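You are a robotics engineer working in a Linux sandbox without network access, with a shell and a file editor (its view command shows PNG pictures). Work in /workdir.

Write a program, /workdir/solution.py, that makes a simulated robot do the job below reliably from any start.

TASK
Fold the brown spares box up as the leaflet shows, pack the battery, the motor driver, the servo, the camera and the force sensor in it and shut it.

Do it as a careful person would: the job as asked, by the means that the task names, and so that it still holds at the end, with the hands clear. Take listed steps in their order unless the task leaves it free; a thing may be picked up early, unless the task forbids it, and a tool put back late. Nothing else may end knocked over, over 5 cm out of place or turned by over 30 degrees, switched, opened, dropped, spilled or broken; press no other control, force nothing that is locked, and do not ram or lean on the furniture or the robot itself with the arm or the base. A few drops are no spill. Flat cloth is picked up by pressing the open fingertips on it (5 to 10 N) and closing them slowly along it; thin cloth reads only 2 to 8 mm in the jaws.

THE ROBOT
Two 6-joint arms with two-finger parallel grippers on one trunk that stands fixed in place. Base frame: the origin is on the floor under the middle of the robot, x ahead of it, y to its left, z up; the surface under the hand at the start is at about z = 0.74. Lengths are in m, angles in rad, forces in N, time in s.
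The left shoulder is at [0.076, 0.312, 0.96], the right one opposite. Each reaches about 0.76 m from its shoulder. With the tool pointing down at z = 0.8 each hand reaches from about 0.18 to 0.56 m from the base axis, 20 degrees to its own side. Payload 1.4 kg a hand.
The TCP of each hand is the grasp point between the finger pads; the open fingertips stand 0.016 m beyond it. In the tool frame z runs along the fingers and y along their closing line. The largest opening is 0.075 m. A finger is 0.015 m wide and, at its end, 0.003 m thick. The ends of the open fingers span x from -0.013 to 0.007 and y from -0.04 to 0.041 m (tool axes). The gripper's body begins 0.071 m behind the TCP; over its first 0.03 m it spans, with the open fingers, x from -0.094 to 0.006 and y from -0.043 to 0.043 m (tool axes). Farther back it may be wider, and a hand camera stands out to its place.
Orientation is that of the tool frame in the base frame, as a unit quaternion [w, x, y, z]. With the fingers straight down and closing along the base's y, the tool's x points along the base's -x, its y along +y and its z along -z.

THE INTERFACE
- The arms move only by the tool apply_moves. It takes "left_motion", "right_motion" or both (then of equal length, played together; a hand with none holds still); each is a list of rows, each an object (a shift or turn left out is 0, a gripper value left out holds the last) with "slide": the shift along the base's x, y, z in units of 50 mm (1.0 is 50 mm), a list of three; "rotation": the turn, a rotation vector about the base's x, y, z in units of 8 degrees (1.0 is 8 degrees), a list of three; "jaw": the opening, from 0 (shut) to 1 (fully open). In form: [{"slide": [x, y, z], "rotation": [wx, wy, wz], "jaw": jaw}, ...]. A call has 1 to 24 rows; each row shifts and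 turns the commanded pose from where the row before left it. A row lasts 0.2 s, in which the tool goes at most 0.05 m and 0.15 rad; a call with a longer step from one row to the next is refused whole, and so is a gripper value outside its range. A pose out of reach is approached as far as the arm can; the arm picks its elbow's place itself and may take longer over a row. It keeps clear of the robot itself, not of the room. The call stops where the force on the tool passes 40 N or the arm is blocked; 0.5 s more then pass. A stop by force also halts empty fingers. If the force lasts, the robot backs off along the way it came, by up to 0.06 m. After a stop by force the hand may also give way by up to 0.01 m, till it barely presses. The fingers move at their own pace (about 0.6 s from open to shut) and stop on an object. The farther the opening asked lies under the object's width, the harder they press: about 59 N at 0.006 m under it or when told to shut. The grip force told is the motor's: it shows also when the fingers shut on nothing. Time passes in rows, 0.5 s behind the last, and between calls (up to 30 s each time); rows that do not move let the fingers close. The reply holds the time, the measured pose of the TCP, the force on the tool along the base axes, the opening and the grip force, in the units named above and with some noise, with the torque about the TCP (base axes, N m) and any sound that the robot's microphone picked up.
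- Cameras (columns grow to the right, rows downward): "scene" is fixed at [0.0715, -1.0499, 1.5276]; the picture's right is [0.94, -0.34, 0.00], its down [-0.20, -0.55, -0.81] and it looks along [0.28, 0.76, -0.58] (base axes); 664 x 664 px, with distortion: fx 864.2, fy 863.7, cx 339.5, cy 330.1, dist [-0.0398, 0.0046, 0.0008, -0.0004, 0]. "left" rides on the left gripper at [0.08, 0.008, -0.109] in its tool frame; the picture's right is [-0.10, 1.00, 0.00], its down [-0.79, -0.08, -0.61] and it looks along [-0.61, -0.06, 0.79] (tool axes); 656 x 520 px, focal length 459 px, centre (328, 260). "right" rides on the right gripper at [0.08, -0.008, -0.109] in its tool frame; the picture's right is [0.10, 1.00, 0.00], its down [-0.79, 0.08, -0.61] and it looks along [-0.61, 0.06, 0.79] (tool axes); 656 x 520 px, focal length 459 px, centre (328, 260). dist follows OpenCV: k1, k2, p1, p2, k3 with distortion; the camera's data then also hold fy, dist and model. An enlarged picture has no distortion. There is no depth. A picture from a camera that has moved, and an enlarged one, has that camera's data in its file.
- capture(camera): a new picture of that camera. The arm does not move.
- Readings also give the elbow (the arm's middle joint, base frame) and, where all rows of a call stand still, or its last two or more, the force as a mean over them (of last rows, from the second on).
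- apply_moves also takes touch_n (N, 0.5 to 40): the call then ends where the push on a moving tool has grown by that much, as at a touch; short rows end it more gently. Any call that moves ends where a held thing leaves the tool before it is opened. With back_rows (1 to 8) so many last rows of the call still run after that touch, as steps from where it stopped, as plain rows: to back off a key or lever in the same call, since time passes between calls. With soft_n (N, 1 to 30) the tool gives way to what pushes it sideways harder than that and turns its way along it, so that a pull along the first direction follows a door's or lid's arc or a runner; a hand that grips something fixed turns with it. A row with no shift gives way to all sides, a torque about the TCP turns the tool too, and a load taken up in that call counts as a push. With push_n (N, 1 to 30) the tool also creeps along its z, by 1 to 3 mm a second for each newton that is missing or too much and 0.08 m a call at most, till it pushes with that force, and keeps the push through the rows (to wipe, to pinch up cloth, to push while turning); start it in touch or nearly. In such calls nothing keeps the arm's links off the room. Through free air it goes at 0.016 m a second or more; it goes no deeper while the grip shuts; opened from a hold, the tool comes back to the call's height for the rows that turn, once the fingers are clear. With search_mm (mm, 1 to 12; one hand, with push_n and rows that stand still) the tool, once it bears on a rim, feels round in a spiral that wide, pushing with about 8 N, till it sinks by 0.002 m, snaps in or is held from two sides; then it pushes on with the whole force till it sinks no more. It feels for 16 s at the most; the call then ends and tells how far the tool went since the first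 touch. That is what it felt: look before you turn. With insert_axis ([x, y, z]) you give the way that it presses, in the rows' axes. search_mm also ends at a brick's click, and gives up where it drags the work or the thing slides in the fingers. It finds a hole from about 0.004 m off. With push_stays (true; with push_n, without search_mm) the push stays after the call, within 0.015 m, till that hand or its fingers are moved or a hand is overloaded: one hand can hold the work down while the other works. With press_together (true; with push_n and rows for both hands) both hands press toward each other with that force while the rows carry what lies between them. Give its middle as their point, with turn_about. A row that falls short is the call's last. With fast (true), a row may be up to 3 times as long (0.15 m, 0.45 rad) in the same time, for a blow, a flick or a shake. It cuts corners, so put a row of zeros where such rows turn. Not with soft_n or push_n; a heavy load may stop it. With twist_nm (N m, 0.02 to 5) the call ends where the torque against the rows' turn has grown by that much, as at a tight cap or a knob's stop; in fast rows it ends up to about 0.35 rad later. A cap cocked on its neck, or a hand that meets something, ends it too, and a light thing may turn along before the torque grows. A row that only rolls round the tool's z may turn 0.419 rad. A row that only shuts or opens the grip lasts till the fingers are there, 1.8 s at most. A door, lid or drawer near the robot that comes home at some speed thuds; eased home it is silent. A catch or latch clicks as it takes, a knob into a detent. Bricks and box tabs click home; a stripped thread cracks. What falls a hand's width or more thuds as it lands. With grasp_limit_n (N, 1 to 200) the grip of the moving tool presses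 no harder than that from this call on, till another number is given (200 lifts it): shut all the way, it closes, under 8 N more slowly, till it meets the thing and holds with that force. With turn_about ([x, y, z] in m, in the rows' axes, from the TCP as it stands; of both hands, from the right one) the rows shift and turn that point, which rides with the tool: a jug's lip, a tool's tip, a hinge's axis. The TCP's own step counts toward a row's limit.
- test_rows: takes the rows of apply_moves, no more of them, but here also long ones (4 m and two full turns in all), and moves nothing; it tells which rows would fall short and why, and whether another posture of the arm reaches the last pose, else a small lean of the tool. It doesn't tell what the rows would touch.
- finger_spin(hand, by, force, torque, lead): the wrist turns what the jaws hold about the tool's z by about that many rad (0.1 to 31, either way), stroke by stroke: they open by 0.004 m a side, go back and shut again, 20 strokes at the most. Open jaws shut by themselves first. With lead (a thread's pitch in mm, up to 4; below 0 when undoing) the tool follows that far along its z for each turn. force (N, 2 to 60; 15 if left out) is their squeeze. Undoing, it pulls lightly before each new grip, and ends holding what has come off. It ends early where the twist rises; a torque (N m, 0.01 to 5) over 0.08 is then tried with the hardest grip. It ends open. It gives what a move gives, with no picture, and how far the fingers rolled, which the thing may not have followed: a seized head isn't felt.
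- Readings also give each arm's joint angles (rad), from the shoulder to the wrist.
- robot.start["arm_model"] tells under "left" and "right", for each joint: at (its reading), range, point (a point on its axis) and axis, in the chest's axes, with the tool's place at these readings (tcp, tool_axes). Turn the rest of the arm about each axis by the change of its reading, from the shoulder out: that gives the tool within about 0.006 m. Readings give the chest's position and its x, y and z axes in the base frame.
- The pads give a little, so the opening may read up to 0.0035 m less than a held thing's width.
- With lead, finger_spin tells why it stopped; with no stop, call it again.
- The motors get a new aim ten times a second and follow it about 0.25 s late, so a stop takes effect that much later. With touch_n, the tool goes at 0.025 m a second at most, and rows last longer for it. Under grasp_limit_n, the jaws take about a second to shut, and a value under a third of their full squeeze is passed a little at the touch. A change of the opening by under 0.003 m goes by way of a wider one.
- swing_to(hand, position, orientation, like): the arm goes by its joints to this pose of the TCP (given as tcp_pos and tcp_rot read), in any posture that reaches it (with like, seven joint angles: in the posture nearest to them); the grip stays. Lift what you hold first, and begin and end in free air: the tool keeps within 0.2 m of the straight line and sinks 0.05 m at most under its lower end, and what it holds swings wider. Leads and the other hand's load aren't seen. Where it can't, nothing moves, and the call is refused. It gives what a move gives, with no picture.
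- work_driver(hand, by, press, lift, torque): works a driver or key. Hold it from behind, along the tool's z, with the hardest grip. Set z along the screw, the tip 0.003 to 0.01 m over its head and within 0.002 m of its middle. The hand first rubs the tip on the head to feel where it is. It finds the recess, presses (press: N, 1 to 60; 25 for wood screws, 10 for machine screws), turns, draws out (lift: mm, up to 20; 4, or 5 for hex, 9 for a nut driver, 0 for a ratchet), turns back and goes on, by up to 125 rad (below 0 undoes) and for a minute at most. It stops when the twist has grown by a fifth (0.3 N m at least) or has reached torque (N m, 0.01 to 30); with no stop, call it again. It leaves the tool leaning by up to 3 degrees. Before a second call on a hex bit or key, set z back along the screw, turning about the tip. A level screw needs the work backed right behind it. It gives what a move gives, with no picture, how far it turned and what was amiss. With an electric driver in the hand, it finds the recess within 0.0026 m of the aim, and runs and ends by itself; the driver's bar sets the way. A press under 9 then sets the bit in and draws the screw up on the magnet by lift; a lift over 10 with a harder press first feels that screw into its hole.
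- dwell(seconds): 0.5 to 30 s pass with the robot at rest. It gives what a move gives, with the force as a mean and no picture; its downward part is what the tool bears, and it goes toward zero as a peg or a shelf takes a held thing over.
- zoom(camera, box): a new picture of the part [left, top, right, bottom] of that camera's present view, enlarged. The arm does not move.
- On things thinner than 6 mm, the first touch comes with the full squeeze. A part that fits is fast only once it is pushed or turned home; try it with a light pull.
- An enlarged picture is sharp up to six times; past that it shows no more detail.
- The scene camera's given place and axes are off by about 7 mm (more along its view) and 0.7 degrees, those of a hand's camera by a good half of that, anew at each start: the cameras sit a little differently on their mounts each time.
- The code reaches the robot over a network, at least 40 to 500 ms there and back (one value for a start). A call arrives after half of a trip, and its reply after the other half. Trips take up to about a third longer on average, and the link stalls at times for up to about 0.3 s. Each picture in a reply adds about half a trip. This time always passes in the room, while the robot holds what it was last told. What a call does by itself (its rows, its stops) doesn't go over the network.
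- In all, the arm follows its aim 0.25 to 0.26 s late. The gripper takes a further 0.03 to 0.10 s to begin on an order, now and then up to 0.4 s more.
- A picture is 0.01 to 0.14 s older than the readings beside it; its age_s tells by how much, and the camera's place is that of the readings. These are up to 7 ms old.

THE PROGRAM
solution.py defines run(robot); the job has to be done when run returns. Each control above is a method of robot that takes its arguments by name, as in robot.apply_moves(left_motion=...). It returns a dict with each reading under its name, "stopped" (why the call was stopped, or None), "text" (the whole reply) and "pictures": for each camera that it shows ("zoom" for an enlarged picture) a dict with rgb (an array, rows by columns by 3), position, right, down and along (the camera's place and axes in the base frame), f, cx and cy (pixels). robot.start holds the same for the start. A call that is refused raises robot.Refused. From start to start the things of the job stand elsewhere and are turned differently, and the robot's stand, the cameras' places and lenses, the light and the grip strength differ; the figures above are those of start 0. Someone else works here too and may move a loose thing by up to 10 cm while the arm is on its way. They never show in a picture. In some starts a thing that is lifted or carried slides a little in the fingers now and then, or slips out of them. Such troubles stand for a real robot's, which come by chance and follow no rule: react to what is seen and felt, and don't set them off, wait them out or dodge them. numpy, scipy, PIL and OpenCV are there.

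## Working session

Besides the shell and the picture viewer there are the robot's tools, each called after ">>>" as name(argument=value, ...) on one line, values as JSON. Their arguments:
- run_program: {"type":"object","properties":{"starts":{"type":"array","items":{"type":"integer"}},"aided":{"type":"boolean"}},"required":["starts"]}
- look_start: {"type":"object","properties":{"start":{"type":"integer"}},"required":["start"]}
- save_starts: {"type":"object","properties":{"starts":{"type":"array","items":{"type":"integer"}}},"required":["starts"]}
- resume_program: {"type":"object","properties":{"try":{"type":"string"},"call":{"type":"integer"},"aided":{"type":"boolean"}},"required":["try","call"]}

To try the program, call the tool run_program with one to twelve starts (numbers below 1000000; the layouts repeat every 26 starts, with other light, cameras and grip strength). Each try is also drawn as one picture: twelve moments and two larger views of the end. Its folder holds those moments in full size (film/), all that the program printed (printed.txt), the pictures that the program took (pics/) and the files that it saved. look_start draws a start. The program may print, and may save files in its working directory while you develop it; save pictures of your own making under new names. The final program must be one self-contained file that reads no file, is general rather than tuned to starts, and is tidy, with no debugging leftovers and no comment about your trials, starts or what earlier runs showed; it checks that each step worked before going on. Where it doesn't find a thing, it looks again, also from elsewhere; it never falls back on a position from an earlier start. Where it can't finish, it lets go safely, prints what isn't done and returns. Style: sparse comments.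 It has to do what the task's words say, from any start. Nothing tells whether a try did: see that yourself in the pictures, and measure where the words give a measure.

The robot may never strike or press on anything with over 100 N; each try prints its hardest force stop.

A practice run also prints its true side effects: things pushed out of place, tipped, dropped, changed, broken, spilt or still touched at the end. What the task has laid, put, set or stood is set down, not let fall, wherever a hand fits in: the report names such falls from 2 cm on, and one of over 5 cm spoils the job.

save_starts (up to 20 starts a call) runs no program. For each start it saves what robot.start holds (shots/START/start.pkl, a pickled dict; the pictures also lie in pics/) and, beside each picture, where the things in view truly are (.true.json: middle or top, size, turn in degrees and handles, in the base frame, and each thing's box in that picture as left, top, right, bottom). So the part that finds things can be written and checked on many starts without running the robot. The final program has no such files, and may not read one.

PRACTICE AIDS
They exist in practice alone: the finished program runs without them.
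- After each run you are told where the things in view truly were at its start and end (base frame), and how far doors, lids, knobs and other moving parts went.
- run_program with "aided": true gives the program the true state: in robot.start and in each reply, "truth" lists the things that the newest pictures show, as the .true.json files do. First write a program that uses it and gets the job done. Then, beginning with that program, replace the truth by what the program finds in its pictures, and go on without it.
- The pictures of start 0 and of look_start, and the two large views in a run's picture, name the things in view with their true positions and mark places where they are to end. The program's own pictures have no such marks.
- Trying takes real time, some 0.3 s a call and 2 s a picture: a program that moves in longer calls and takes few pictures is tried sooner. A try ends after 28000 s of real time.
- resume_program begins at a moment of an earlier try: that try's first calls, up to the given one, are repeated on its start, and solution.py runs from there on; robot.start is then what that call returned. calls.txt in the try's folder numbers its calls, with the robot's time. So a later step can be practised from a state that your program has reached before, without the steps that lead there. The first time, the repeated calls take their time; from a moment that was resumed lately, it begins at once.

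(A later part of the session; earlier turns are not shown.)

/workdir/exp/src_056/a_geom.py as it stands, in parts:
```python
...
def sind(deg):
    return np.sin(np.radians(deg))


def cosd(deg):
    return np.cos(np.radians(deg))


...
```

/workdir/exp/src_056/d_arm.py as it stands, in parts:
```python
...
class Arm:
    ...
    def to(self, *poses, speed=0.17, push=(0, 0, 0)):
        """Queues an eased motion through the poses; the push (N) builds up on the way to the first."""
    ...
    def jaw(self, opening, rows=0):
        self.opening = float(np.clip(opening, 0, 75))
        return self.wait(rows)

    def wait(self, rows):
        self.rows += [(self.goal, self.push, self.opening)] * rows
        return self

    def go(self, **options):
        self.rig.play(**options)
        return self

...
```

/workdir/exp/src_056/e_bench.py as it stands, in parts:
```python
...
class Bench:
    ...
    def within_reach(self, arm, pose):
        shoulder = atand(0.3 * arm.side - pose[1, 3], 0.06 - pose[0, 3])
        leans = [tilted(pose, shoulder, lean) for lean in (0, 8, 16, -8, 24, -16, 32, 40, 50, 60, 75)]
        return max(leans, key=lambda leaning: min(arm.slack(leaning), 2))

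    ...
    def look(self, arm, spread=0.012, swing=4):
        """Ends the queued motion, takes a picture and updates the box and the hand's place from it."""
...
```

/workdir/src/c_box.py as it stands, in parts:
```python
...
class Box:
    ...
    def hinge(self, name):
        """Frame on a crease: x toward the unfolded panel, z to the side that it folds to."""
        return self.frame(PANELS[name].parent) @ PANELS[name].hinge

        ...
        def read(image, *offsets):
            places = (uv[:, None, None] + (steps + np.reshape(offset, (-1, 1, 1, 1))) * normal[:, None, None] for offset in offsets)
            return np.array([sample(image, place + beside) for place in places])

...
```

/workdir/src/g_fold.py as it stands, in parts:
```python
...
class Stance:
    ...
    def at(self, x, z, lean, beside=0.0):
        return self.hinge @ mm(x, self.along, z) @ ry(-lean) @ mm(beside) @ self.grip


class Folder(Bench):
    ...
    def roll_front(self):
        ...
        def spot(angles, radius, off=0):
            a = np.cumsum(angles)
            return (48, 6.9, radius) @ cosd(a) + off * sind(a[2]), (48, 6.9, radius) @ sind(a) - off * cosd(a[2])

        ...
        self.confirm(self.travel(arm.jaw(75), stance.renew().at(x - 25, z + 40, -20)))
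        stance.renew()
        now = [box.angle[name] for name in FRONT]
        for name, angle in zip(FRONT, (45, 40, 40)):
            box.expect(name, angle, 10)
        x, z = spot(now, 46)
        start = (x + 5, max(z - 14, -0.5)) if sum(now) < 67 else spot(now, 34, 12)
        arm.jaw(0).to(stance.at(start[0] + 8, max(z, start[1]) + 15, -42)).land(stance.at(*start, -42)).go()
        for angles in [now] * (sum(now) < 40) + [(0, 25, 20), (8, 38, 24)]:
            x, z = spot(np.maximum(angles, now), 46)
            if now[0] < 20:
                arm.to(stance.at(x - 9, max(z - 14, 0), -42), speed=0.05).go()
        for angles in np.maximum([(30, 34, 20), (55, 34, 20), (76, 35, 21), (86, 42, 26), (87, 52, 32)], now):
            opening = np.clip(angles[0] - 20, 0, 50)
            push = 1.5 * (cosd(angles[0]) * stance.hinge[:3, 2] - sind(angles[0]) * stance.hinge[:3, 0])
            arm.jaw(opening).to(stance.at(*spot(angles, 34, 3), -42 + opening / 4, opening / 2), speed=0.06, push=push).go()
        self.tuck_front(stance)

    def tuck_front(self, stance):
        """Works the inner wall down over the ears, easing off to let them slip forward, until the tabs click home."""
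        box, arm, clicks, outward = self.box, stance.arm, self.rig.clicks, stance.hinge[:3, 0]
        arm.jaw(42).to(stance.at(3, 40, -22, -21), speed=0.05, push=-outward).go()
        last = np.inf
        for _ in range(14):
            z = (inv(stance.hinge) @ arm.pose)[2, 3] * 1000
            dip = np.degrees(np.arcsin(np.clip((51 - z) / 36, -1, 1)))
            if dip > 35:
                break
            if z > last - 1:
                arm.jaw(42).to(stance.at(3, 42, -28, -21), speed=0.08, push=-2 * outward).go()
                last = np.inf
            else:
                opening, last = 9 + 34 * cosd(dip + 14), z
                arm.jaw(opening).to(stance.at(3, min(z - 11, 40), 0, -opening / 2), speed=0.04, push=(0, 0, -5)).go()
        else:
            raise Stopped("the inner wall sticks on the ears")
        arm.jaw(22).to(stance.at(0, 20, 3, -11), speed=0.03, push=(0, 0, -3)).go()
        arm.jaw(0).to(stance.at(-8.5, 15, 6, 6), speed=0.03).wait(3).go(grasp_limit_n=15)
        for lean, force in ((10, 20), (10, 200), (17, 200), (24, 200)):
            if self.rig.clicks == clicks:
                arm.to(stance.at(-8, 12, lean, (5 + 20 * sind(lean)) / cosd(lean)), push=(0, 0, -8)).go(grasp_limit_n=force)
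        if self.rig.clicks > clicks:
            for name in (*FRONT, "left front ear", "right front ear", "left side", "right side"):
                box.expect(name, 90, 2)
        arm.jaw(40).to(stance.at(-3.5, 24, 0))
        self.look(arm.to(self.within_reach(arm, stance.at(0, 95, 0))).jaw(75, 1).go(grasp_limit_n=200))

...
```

```bash
cd /workdir && sed -i 's/\[now\] \* (sum(now) < 40)/[now] * int(sum(now) < 40)/' src/g_fold.py && ./mk f6 050_start7 198 && cat src/e_bench.py && cat mk lg
```

```text
# The bench: what is where, how to get about without touching it, and how to look at it.

BODY = np.array([(-1, -0.4, 0.8), (0.168, 0.4, 0.87)])


def off_block(balls, block):
    outside = np.maximum(block[0] - balls[:, :3], balls[:, :3] - block[1])
    return (np.linalg.norm(np.maximum(outside, 0), axis=1) + np.minimum(outside.max(1), 0) - balls[:, 3]).min()


def as_balls(points, radius):
    return np.insert(np.reshape(points, (-1, 3)), 3, radius, axis=1)


def tilted(pose, toward, deg):
    """The pose with the hand leaning about the tip toward a heading."""
    return frame((rz(toward) @ ry(deg) @ rz(-toward) @ pose)[:3, :3], pose[:3, 3])


def height(pose):
    return (pose[2, 3] - TABLE) * 1000


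class Sighting:
    """What a fitted view tells about its arm's errors."""

    def __init__(self, view, box):
        self.arm, self.tcp, self.opening, self.covariance = view.arm, view.tcp, view.opening, view.covariance
        self.centre, self.focal, self.in_box = view.centre, view.focal, inv(box.pose) @ view.pose
        self.tips = [view.fingertip(guess) if view.opening > 45 else None for guess in self.arm.tip_pixels(view, self.arm.errors)]


class Bench:
    def __init__(self, robot):
        self.rig = Rig(robot)
        self.left, self.right = self.arms = self.rig.arms
        self.box, self.lost, self.parts, self.blocks, self.groups = None, False, {}, [], []

    def clearance(self, arm, pose, opening=None, cloud=None, other=True):
        balls = arm.balls(pose, opening)
        believed = arm.balls(arm.believed(pose), opening)
        gaps = [off_block(believed, BODY), *(off_block(balls, block) for block in self.blocks)]
        gaps += [apart(balls, part.balls()) for part in self.parts.values() if part.loose]
        if cloud is not None:
            gaps += [apart(balls, as_balls(cloud, 0.003))]
        if other:
            mate = self.rig.other(arm)
            gaps += [apart(believed, mate.balls(mate.believed(mate.goal))) - 0.02]
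        return min(gaps)

    def possible(self, arm, pose, opening, other=True, cloud=None):
        other = other and self.rig.other(arm).push.any()
        return arm.slack(pose) > 1.5 and self.clearance(arm, pose, opening, cloud, other) > 0.003

    def within_reach(self, arm, pose):
        shoulder = atand(0.3 * arm.side - pose[1, 3], 0.06 - pose[0, 3])
        leans = [tilted(pose, shoulder, lean) for lean in (0, 8, 16, -8, 24, -16, 32, 40, 50, 60, 75)]
        return max(leans, key=lambda leaning: min(arm.slack(leaning), 2))

    def route(self, arm, goal):
        """The lowest way to the goal that keeps clear, and by how much it fails to."""
        cloud = self.box.cloud() if self.box else None
        wanted = min(0.014, *(self.clearance(arm, pose, cloud=cloud) - 0.002 for pose in (arm.goal, goal)))
        routes = []
        for floor, outward in [(floor, outward) for outward in (0, 0.06) for floor in (0, 50, 80, 110, 150, 200, 250)]:
            ends = [arm.posture(self.within_reach(arm, mm(z=max(0, floor - height(pose))) @ shift(outward) @ pose))
                    for pose in (arm.goal, goal)]
            steps = 2 + int(np.abs(ends[1] - ends[0]).max() / 6)
            way = [arm.placed(q) for q in np.linspace(*ends, steps)] + [goal]
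            checked = way + [blend(arm.goal, way[0], 0.5), blend(way[-2], goal, 0.5)]
            routes.append((max(0, wanted - min(self.clearance(arm, pose, cloud=cloud) for pose in checked)), way))
            if not routes[-1][0]:
                break
        return min(routes, key=lambda route: route[0])

    def travel(self, arm, goal, *later):
        """Queues the way to the goal. The other hand first makes room for it and for the later poses."""
        lack, way = self.route(arm, goal)
        mate = self.rig.other(arm)
        if not mate.push.any() and min(apart(arm.balls(pose), mate.balls(mate.goal)) for pose in (*way, *later)) < 0.06:
            self.park(mate).go()
            lack, way = self.route(arm, goal)
        if lack > 0.012:
            raise Failed(f"no clear way for the {arm.name} hand")
        return arm.to(*way, speed=0.23)

    def park(self, arm):
        return arm.to(*self.route(arm, on_table(0.3, 0.37 * arm.side) @ mm(z=200) @ DOWN)[1], speed=0.23)

    def scene(self):
        return View(self.rig.robot.capture(camera="scene")["pictures"]["scene"])

    def look(self, arm, spread=0.012, swing=4):
        """Ends the queued motion, takes a picture and updates the box and the hand's place from it."""
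        self.rig.play()
        arm.resync()
        view = arm.view()
        self.lost = not self.box.track(view, spread, swing)
        if not self.lost:
            arm.trust(view)
        return view

    def confirm(self, arm):
        """Looks just before a touch and gives the step up if the box is not where it was planned for."""
        before = self.box.pose
        self.look(arm)
        moved = gap(before, self.box.pose)
        if self.lost or np.linalg.norm(moved[:3]) > 0.018 or abs(moved[5]) > 0.1:
            self.lost = True
            raise Stopped("the box has moved")

    def vantage(self, arm, point, above, tried, across):
        """Cost and pose of the handiest new place from which the hand's camera shows the point, not looking across."""
        shoulder, now = atand(0.3 * arm.side - point[1], 0.06 - point[0]), arm.posture(arm.goal)
        poses = [(lean, tilted(shift(*point), shoulder, lean) @ rz(yaw) @ mm(-0.9 * above, 0, above) @ DOWN)
                 for yaw in range(0, 360, 20) for lean in (0, 12, 24, 36)]
        costs = [lean + np.abs(arm.posture(pose) - now).max() / 3 + 60 * abs(pose[:3, 0] @ across)
                 + sum(80 * max(0, pose[:3, 0] @ old[:3, 0]) ** 3 for old in tried) for lean, pose in poses]
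        cloud = self.box.cloud()
        for i in np.argsort(costs):
            if height(poses[i][1]) > 45 and self.possible(arm, poses[i][1], 75, cloud=cloud + (0, 0, 0.012)):
                return costs[i], poses[i][1]
        return np.inf, None

    def face(self, point, above, tried, arms=None, across=(0, 0, 0)):
        """Brings a free hand's camera to bear on the point, from another side than those tried."""
        offers = [(*self.vantage(arm, point, above, tried, across), arm) for arm in arms or self.arms]
        _, pose, arm = min(offers, key=lambda offer: offer[0] + 100 * offer[2].push.any())
        if pose is None:
            raise Failed("no camera can be brought there")
        tried.append(pose)
        self.let_go(arm)
        return self.travel(arm, pose).jaw(75, 1)

    def let_go(self, arm):
        if arm.push.any():
            arm.to(mm(z=40) @ arm.goal).go()

    def measured(self, name="base"):
        """The angle of a crease, after as many looks as it takes to see it."""
        box, tried = self.box, []
        while self.lost or name in box.unseen:
            if len(tried) == 6:
                raise Failed(f"the box's {name} is not to be seen")
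            if len(tried) >= 2 and name in box.unseen:
                box.doubt[name] = 30
            if self.lost:
                self.look(self.face(box.middle("base"), 130, tried), *((0.11, 30) if len(tried) > 1 else (0.03, 8)))
            else:
                self.look(self.face(box.middle(name), 75, tried, across=box.hinge(name)[:3, 0] * ("ear" not in name)))
        return box.angle[name]

    def back_off(self):
        for arm in self.arms:
            if height(arm.goal) < 75:
                arm.jaw(arm.width + 12, 1).to(self.within_reach(arm, mm(z=80 - height(arm.goal)) @ arm.goal), speed=0.1)
        self.rig.play(grasp_limit_n=200)
        for arm in self.arms:
            arm.resync()
        self.lost = True

    def survey(self):
        start = self.rig.robot.start["pictures"]
        views = [View(start["scene"])]
        for x, y, yaw in ((0.27, 0.3, 0), (0.37, 0.3, -65)):
            for arm in self.arms:
                arm.jaw(75).to(on_table(x, y * arm.side, yaw * arm.side) @ mm(z=215) @ DOWN, speed=0.23)
            self.rig.play()
            views += [arm.view() for arm in self.arms]
        score, pose = find_blank(views)
        if score < 0.5:
            raise Failed("the blank is not to be seen")
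        self.box = Box(pose)
        x, y, _ = apply(pose, (0, 0.07, 0))
        for ahead, z, yaw, lean, opening in ((-0.06, 90, 0, -10, 75), (0, 120, 75, 12, 52), (0, 110, -75, -5, 75)):
            for arm in self.arms:
                place = on_table(np.clip(x, 0.39, 0.45) + ahead, np.clip(y, -0.05, 0.08) + 0.15 * arm.side - 0.03 * sind(yaw))
                arm.jaw(opening).to(self.within_reach(arm, place @ mm(z=z) @ rx(lean) @ rz(yaw) @ DOWN), speed=0.23)
            self.rig.play()
            views += [arm.view() for arm in self.arms]
        self.calibrate(views[1:])
        return views

    def calibrate(self, views):
        for spread, swing, camera, reaches in ((0.06, 12, (0.015, 4), (25, 25, 15, 10, 6, 4, 3, 3)),
                                               (0.02, 3, (0.015, 4), (15, 10, 6, 4, 3, 3))):
            pose, good = self.box.pose, []
            for view in views:
                self.box.pose = pose
                view.arm.aim(view)
                self.box.fit(view, spread, swing, camera, reaches)
                due, found = self.box.fit(view, 1e-4, 0.01, camera, (3,))
                if found.sum() > max(60, 0.8 * due.sum()):
                    good.append(Sighting(view, self.box))
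            if min(sum(view.arm is arm for view in good) for arm in self.arms) < 1:
                raise Failed("the blank's edges are not to be seen")
            self.groups = [(pose, good)]
            self.box.pose, = self.rig.calibrate(self.groups)
        for view in views:
            view.arm.aim(view)


#!/bin/bash
# mk NAME [RUNDIRPREFIX CALL]
cat src/[a-y]_*.py exp/$1.py exp/rec.py > solution.py
[ -n "$2" ] && python3 - <<P >> solution.py
import pickle,glob,base64
S=pickle.load(open(glob.glob('runs/$2*')[0]+'/states.pkl','rb'))
print('_CALL=$3;_STATE=',base64.b64encode(S[$3]))
P
python3 -m py_compile solution.py
#!/bin/bash
d=$(ls -d runs/${1}* | tail -1); cut -c1-220 $d/log.txt | tail -n ${2:-200}
```

>>> resume_program(try="050_start7", call=198, aided=true)

```text
start 7: the program ran to its end; ended at 444 s after 31 calls; force stops 1, the hardest at 44 N; side effects: spares is still touched; spares front is still touched; spares roll is still touched; spares inner is still touched; picture: runs/059_start7/film.png
truly, at the start (base frame, m): brown spares box middle [0.429, -0.003, 0.741], turned 4.0 degrees; battery middle [0.605, 0.455, 0.749], turned 95.0 degrees; brown spares box inside top [0.428, -0.001, 0.743], turned 4.0 degrees; motor driver middle [0.534, 0.351, 0.749], turned -92.0 degrees; servo middle [0.293, -0.195, 0.75], turned -96.0 degrees; camera middle [0.519, -0.249, 0.75], turned -110.0 degrees; force sensor middle [0.336, 0.433, 0.749], turned -4.0 degrees; brown spares box left lid wing middle [0.309, 0.209, 0.741], turned to 0.0 degrees (shut 90.0, open 0.0); brown spares box lid middle [0.415, 0.213, 0.741], turned to 0.0 degrees (shut 90.0, open 0.0); brown spares box left back ear middle [0.306, 0.099, 0.741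], turned to 0.0 degrees (shut 90.0, open 0.0); brown spares box lid flap middle [0.408, 0.313, 0.741], turned to 0.0 degrees (shut 90.0, open 0.0); brown spares box back wall middle [0.421, 0.107, 0.741], turned to -0.0 degrees (shut 90.0, open 0.0); brown spares box right lid wing middle [0.52, 0.223, 0.741], turned to 0.0 degrees (shut 90.0, open 0.0); brown spares box left side middle [0.313, -0.011, 0.741], turned to 0.0 degrees (shut 90.0, open 0.0); brown spares box right back ear middle [0.537, 0.114, 0.741], turned to 0.0 degrees (shut 90.0, open 0.0); top tool chest drawer middle [0.611, -0.7, 0.872], slid to 0.0 (shut 0.0, open 0.375)
truly, at the end (base frame, m): brown spares box middle [0.385, 0.015, 0.751], turned 1.0 degrees; battery middle [0.605, 0.455, 0.749], turned 95.0 degrees; brown spares box inside top [0.385, 0.017, 0.752], turned 1.0 degrees; motor driver middle [0.534, 0.351, 0.749], turned -92.0 degrees; camera middle [0.519, -0.249, 0.75], turned -110.0 degrees; force sensor middle [0.336, 0.433, 0.749], turned -4.0 degrees; brown spares box inner wall middle [0.386, -0.06, 0.818], turned to 86.3 degrees (shut 90.0, open 0.0); brown spares box wall top middle [0.386, -0.083, 0.81], turned to 7.0 degrees (shut 90.0, open 0.0); brown spares box front wall middle [0.386, -0.077, 0.783], turned to 70.5 degrees (shut 90.0, open 0.0); brown spares box left back ear middle [0.317, 0.106, 0.767], turned to 75.4 degrees (shut 90.0, open 0.0); brown spares box left front ear middle [0.322, -0.067, 0.785], turned to 87.1 degrees (shut 90.0, open 0.0); brown spares box back wall middle [0.385, 0.125, 0.742], turned to 5.9 degrees (shut 90.0, open 0.0); brown spares box left side middle [0.292, 0.016, 0.774], turned to 85.9 degrees (shut 90.0, open 0.0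); brown spares box right front ear middle [0.449, -0.066, 0.785], turned to 87.7 degrees (shut 90.0, open 0.0); brown spares box right back ear middle [0.451, 0.107, 0.767], turned to 76.3 degrees (shut 90.0, open 0.0); brown spares box right side middle [0.478, 0.018, 0.776], turned to 87.6 degrees (shut 90.0, open 0.0)
truly, parts that move: brown spares box left lid wing turns from 90 (shut) to 0 (open) degrees: 0 at the start, 0 to 0.3 on the way, 0.3 at the end; brown spares box lid turns from 90 (shut) to 0 (open) degrees: 0 at the start, -0.1 to 0 on the way, -0.1 at the end; brown spares box left back ear turns from 90 (shut) to 0 (open) degrees: 0 at the start, 0 to 75.4 on the way, 75.4 at the end; brown spares box lid flap turns from 90 (shut) to 0 (open) degrees: 0 at the start, 0 to 0 on the way, 0 at the end; brown spares box back wall turns from 90 (shut) to 0 (open) degrees: -0 at the start, -0 to 5.9 on the way, 5.9 at the end; brown spares box right lid wing turns from 90 (shut) to 0 (open) degrees: 0 at the start, 0 to 0 on the way, 0 at the end; brown spares box left side turns from 90 (shut) to 0 (open) degrees: 0 at the start, 0 to 88 on the way, 85.9 at the end; brown spares box right back ear turns from 90 (shut) to 0 (open) degrees: 0 at the start, 0 to 76.4 on the way, 76.3 at the end
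```

```bash
cd /workdir && ./lg 059
```

```text
#198 t399 | box 376,22,0 rbe=76 lbe=75 rs=83 ls=81 lfe=75 rfe=64
  #199 fit 218/245 box 379,27,1.5 cam -0,-0,-1,4,0,0 iw=16~4
hold 3 96 0.038 3.34 False
#200 t403 l -30,55,43 d -2,1,0 F 4,-2,-2 w75.2 | box 376,22,0
  #201 fit 280/317 box 380,29,1.5 cam 0,-0,-0,9,3,0 iw=17~2
#202 t406 l -30,55,3 d -3,0,-1 F -4,4,26 w74.5 | box 377,21,0
#203 t409 r -14,-161,54 d -2,1,2 F -3,-1,0 w74.6 | box 377,21,0 iw=8 wt=8
  #204 fit 178/213 box 379,28,1.5 cam -0,0,1,-4,-4,0 wt=0~0(8) iw=15~1(8)
  #204 fit 179/213 box 379,28,1.5 cam -0,0,1,-4,-4,-0 wt=0~0(8) iw=15~1(8)
  #204 fit 179/213 box 379,28,1.5 cam -0,0,1,-4,-4,0 wt=0~0(8) iw=15~1(8)
#205 t413 r -14,-191,1 d -0,1,2 F -4,0,4 w0.0 | box 377,21,0
#206 t414 r -14,-177,1 d -0,-4,2 F 3,-7,3 w0.0 | box 377,21,0
#207 t415 r -14,-164,23 d -0,-8,-5 F 2,-7,-1 w0.0 | box 377,21,0 iw=19 wt=18
#208 t417 r -14,-146,42 d -0,-6,-4 F 5,-5,-0 w0.0 | box 377,21,0 fw=13 iw=24 wt=26
#209 t418 r -14,-141,62 d 0,-1,-3 F 1,-2,-3 w9.7 | box 377,21,0 rfe=69 fw=38 iw=16 wt=19
#210 t419 r -14,-121,71 d -1,2,1 F -4,-3,1 w34.7 | box 377,21,0 ls=78 lfe=83 rfe=81 fw=66
#211 t420 r -14,-97,69 d -2,2,3 F -2,-3,1 w49.6 | box 377,21,0 lfe=89 rfe=90 fw=87
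#212 t421 r -14,-78,60 d -2,1,4 F -3,-5,2 w49.6 | box 377,21,0 lfe=109 rfe=105 fw=94 iw=23 wt=27
#213 t422 r -14,-72,50 d -2,1,6 F -1,-4,6 w49.6 | box 377,21,0 lfe=113 rfe=109 iw=26 wt=37
#214 t423 r -14,-70,49 d -2,2,7 F -4,-4,6 w41.3 | box 377,21,0 rfe=112 wt=44
#215 t425 r -14,-68,41 d -3,-1,13 F 5,-5,24 w41.8 | box 377,21,0 ls=79 rfe=113 iw=46 wt=38
#216 t426 r -14,-71,53 d -2,3,4 F -3,-2,2 w42.6 | box 377,21,0 ls=81 lfe=96 rfe=96 fw=91 iw=37
#217 t428 r -14,-68,41 d -1,-2,6 F -1,-4,13 w42.1 | box 377,21,0 lfe=94 rfe=94 iw=78 wt=28
#218 t429 r -14,-69,36 d -2,-0,5 F 1,-2,11 w40.7 | box 377,21,0 ls=82 iw=87
#219 t430 r -14,-71,31 d -3,2,5 F 1,-1,10 w37.7 | box 377,21,0 lfe=92 rfe=92 iw=92 wt=30
#220 t431 r -14,-72,25 d -3,2,8 F 2,-1,14 w34.5 | box 377,21,0 ls=84 iw=99
   !! 221 ['stopped in row 1 (right hand): the held thing left the tool; the commanded pose is now the measured one']
#221 t432 r -14,-74,21 d -5,1,9 F 6,2,0 w32.6 | box 377,21,0 ls=85 lfe=90 rfe=90 fw=89 iw=105 wt=34
#222 t433 r -14,-76,21 d -4,-1,6 F 5,0,11 w22.8 | box 377,21,0 ls=86 lfe=91 rfe=91 fw=90 iw=112 wt=40
#223 t435 r -14,-84,17 d -4,2,6 F -2,-1,6 w14.7 | box 377,21,0 ls=87 lfe=90 rfe=90 iw=124 wt=47
#224 t436 r -14,-87,15 d -4,3,5 F -1,-3,18 w11.7 | box 378,21,0 iw=122 wt=58
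#225 t438 r -14,-87,15 d -4,3,5 F 1,-4,19 w11.1 | box 378,21,0
#226 t439 r -14,-89,17 d -4,5,3 F -3,-10,16 w13.7 | box 378,21,0 iw=119 wt=60
#227 t440 r -14,-92,19 d -2,8,1 F -2,-10,15 w17.0 LIM-5 | box 378,21,0 iw=118 wt=62
   !! 228 ['stopped in row 12 (left hand): the force on the tool passed its limit at 44 N (the readings are from after the stop); the commanded pose is now the measured one']
#228 t444 r -6,-83,54 d 0,0,0 F 0,-1,-2 w44.6 | box 385,15,1/tilt6 bw=6 ls=86 lfe=87 rfe=88 fw=70 iw=86 wt=7
FAILED stopped in row 12 (left hand): the force on the tool passed its limit at 44 N (the readings are from after the stop); the commanded pose is now the measured one
```

View /workdir/runs/059_start7/film.png

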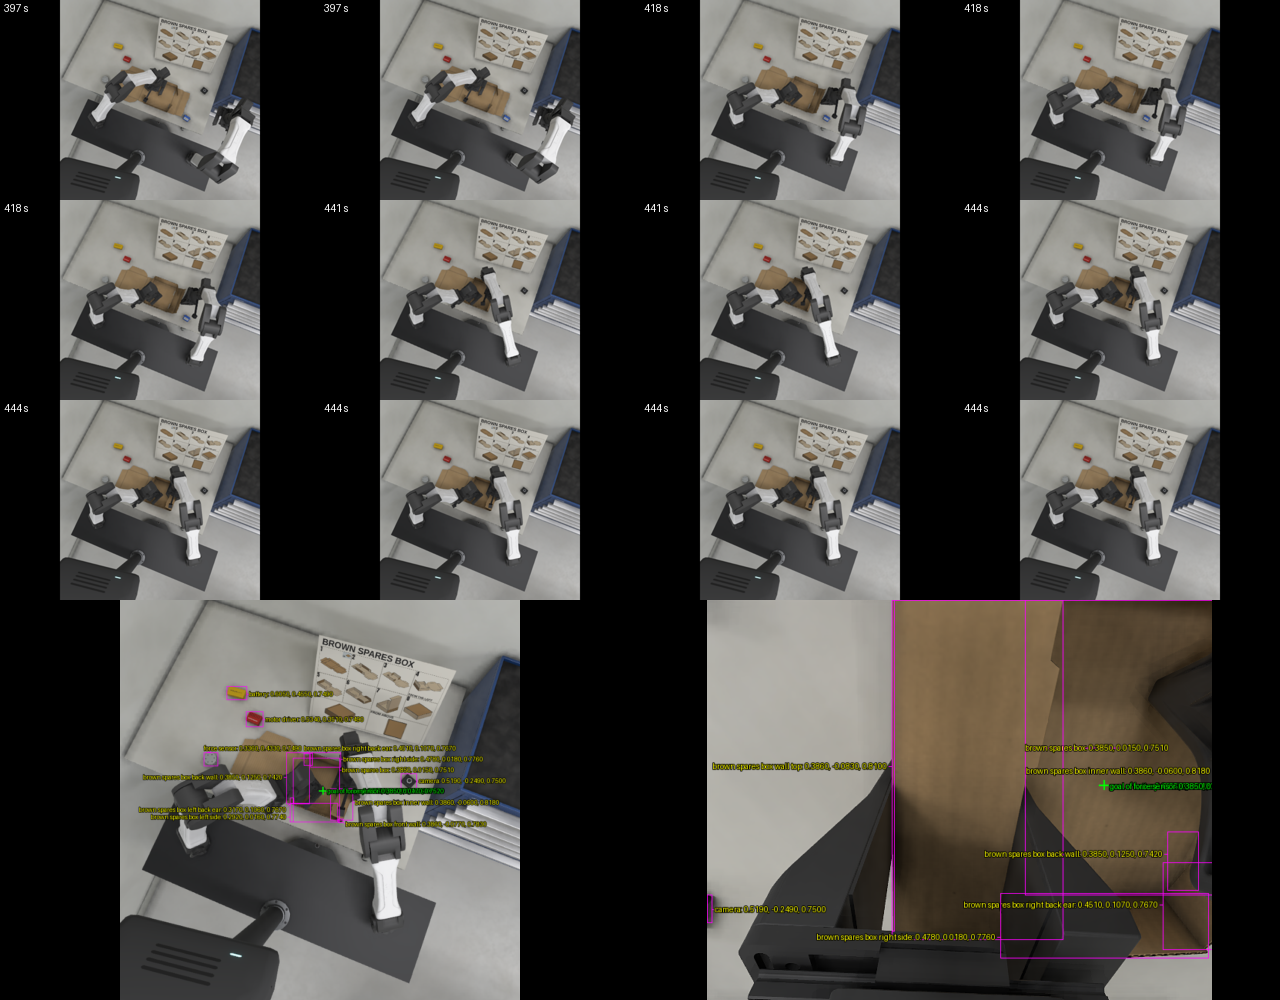

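```bash
cd /workdir && python3 - <<'E'
s=open('src/g_fold.py').read()
a=s.index("        for angles in np.maximum([(30, 34, 20)")
b=s.index("        last = np.inf\n        for _ in range(14):")
s=s[:a]+'''        for *angles, lean, opening in ((18, 48, 25, -28, 0), (28, 68, 26, -15, 20), (40, 78, 26, -8, 40), (55, 80, 26, -4, 50),
                                       (70, 82, 26, 0, 50), (80, 84, 30, 0, 48)):
            push = -3 * stance.hinge[:3, :3] @ (cosd(angles[0]), 0, sind(angles[0]))
            arm.jaw(opening).to(stance.at(*spot(angles, 30, 3), lean, opening / 2), speed=0.06, push=push).go()
        self.tuck_front(stance)

    def tuck_front(self, stance):
        """Works the inner wall down over the ears, easing off to let them slip forward, until the tabs click home."""
        box, arm, clicks, outward = self.box, stance.arm, self.rig.clicks, stance.hinge[:3, 0]
'''+s[b:]
s=s.replace("((10, 20), (10, 200), (17, 200), (24, 200))","((10, 20), (10, 200), (16, 200))")
s=s.replace("        arm.jaw(40).to(stance.at(-3.5, 24, 0))\n        self.look(arm.to(self.within_reach(arm, stance.at(0, 95, 0))).jaw(75, 1).go(grasp_limit_n=200))",
"        arm.to(stance.at(-3.5, 16, 0)).jaw(30, 3).jaw(75).to(stance.at(-20, 24, 0)).wait(2)\n        self.look(arm.to(self.within_reach(arm, stance.at(-15, 95, 0))).go(grasp_limit_n=200))")
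open('src/g_fold.py','w').write(s)
E
./mk f6 050_start7 198
```

```text
(no output)
```

>>> resume_program(try="050_start7", call=198, aided=true)

```text
start 7: the program ran to its end; ended at 446 s after 30 calls; force stops 0; side effects: none; picture: runs/060_start7/film.png
truly, at the start (base frame, m): brown spares box middle [0.429, -0.003, 0.741], turned 4.0 degrees; battery middle [0.605, 0.455, 0.749], turned 95.0 degrees; brown spares box inside top [0.428, -0.001, 0.743], turned 4.0 degrees; motor driver middle [0.534, 0.351, 0.749], turned -92.0 degrees; servo middle [0.293, -0.195, 0.75], turned -96.0 degrees; camera middle [0.519, -0.249, 0.75], turned -110.0 degrees; force sensor middle [0.336, 0.433, 0.749], turned -4.0 degrees; brown spares box left lid wing middle [0.309, 0.209, 0.741], turned to 0.0 degrees (shut 90.0, open 0.0); brown spares box lid middle [0.415, 0.213, 0.741], turned to 0.0 degrees (shut 90.0, open 0.0); brown spares box left back ear middle [0.306, 0.099, 0.741], turned to 0.0 degrees (shut 90.0, open 0.0); brown spares box lid flap middle [0.408, 0.313, 0.741], turned to 0.0 degrees (shut 90.0, open 0.0); brown spares box back wall middle [0.421, 0.107, 0.741], turned to -0.0 degrees (shut 90.0, open 0.0); brown spares box right lid wing middle [0.52, 0.223, 0.741], turned to 0.0 degrees (shut 90.0, open 0.0); brown spares box left side middle [0.313, -0.011, 0.741], turned to 0.0 degrees (shut 90.0, open 0.0); brown spares box right back ear middle [0.537, 0.114, 0.741], turned to 0.0 degrees (shut 90.0, open 0.0); top tool chest drawer middle [0.611, -0.7, 0.872], slid to 0.0 (shut 0.0, open 0.375)
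truly, at the end (base frame, m): brown spares box middle [0.376, 0.021, 0.741], turned -1.0 degrees; battery middle [0.605, 0.455, 0.749], turned 95.0 degrees; brown spares box inside top [0.376, 0.023, 0.743], turned -1.0 degrees; motor driver middle [0.534, 0.351, 0.749], turned -92.0 degrees; servo middle [0.293, -0.2, 0.75], turned -102.0 degrees; camera middle [0.519, -0.249, 0.75], turned -110.0 degrees; force sensor middle [0.336, 0.433, 0.749], turned -4.0 degrees; brown spares box left back ear middle [0.311, 0.112, 0.765], turned to 75.4 degrees (shut 90.0, open 0.0); brown spares box wall top middle [0.375, -0.062, 0.79], turned to 77.9 degrees (shut 90.0, open 0.0); brown spares box inner wall middle [0.375, -0.058, 0.767], turned to 101.0 degrees (shut 90.0, open 0.0); brown spares box back wall middle [0.377, 0.132, 0.741], turned to 0.0 degrees (shut 90.0, open 0.0); brown spares box front wall middle [0.375, -0.065, 0.766], turned to 89.5 degrees (shut 90.0, open 0.0); brown spares box left side middle [0.284, 0.022, 0.766], turned to 90.2 degrees (shut 90.0, open 0.0); brown spares box left front ear middle [0.312, -0.061, 0.765], turned to 89.6 degrees (shut 90.0, open 0.0); brown spares box right back ear middle [0.442, 0.11, 0.765], turned to 76.4 degrees (shut 90.0, open 0.0); brown spares box right front ear middle [0.437, -0.063, 0.765], turned to 89.6 degrees (shut 90.0, open 0.0)
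truly, parts that move: brown spares box left lid wing turns from 90 (shut) to 0 (open) degrees: 0 at the start, 0 to 0.3 on the way, 0.3 at the end; brown spares box lid turns from 90 (shut) to 0 (open) degrees: 0 at the start, -0.1 to 0 on the way, -0.1 at the end; brown spares box left back ear turns from 90 (shut) to 0 (open) degrees: 0 at the start, 0 to 75.4 on the way, 75.4 at the end; brown spares box lid flap turns from 90 (shut) to 0 (open) degrees: 0 at the start, 0 to 0 on the way, 0 at the end; brown spares box back wall turns from 90 (shut) to 0 (open) degrees: -0 at the start, -0 to 0.2 on the way, 0 at the end; brown spares box right lid wing turns from 90 (shut) to 0 (open) degrees: 0 at the start, 0 to 0 on the way, 0 at the end; brown spares box left side turns from 90 (shut) to 0 (open) degrees: 0 at the start, 0 to 90.3 on the way, 90.2 at the end; brown spares box right back ear turns from 90 (shut) to 0 (open) degrees: 0 at the start, 0 to 76.4 on the way, 76.4 at the end
```

```bash
cd /workdir && ./lg 060 | tail -n +11
```

```text
#205 t412 r -14,-191,1 d -0,1,2 F -1,0,1 w0.1 | box 377,20,0
#206 t414 r -14,-177,1 d -1,-4,1 F 1,-6,3 w0.1 | box 377,20,0
#207 t415 r -14,-164,23 d 0,-7,-4 F 4,-6,-0 w0.1 | box 377,20,0 iw=19 wt=19
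#208 t416 r -14,-146,42 d -0,-6,-5 F 3,-5,-2 w0.1 | box 377,20,0 fw=13 iw=24 wt=26
#209 t418 r -14,-137,53 d 1,-4,-3 F 5,-5,-0 w0.1 | box 377,20,0 fw=23 wt=29
#210 t419 r -14,-124,55 d 1,-3,1 F 2,-5,3 w19.8 | box 377,20,0 rfe=68 fw=37 iw=26 wt=54
#211 t420 r -14,-117,56 d 1,0,3 F -4,-5,4 w39.2 | box 377,20,0 ls=78 lfe=78 rfe=75 fw=53 iw=24 wt=66
#212 t421 r -14,-107,57 d 1,3,3 F -2,-4,6 w50.4 | box 377,20,0 lfe=92 rfe=99 fw=71 iw=22 wt=67
#213 t422 r -14,-92,54 d 1,4,3 F -3,-4,6 w50.4 | box 377,20,0 ls=82 lfe=113 rfe=121 fw=88 iw=21 wt=66
#214 t424 r -14,-82,46 d 1,1,7 F 2,-6,14 w48.2 | box 377,20,0 ls=85 lfe=118 rfe=126 fw=92
#215 t425 r -14,-68,41 d 1,-9,11 F 5,-8,24 w41.5 | box 377,20,0 ls=86 lfe=116 rfe=123 wt=68
#216 t426 r -14,-69,41 d 1,-9,11 F 4,-9,23 w41.5 | box 377,20,0
#217 t428 r -14,-71,53 d -1,3,2 F 5,-0,-0 w42.3 | box 377,20,0 lfe=93 rfe=92 fw=91 iw=17 wt=58
#218 t429 r -14,-68,41 d -0,-1,1 F -5,-3,4 w42.0 | box 378,20,0 ls=89 iw=23 wt=85
#219 t430 r -14,-70,31 d -0,2,-0 F -3,-3,6 w37.8 | box 378,20,0 ls=90 lfe=92 rfe=91 iw=26 wt=98
#220 t431 r -14,-76,21 d -2,-2,6 F -1,-3,11 w20.4 | box 378,20,0 lfe=90 iw=58
#221 t433 r -14,-84,17 d -2,6,6 F -2,-2,6 w22.0 | box 378,20,0 iw=60 wt=97
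#222 t434 r -14,-87,15 d -2,10,6 F -0,-3,18 w22.9 | box 378,20,0
#223 t436 r -14,-87,15 d -2,4,6 F 4,-5,17 w10.7 | box 378,20,0 iw=110 wt=70
   !! 224 ['heard: click, click']
#224 t438 r -14,-89,17 d -2,5,4 F -4,-9,16 w13.6 | box 378,20,0 iw=101 wt=80
#225 t443 r -14,-71,96 d -1,1,-2 F 0,0,-2 w75.2 | box 378,20,0 rfe=90 fw=90 wt=78
#225 t443 | box 378,20,0
  #226 fit 125/179 box 383,26,1.2 cam 0,0,-0,-5,-1,0 wt=90~2(78) iw=90~2(101)
  #226 fit 125/179 box 383,26,1.2 cam 0,0,-0,-5,-1,0 wt=90~2(78) iw=90~2(101)
  #226 fit 196/288 box 389,34,1.2 cam -0,-0,3,2,-8,-0 fw=81~1(90) wt=110~7(78) iw=91~7(101) rs=88~1 rfe=83~1(90) rbe=78~1(76) ls=89~9(90) lfe=77~2(90) lbe=76~10(75)
#227 t446 l -34,57,43 d 0,-2,-0 F 2,-1,-2 w75.0 | box 376,21,-1
```

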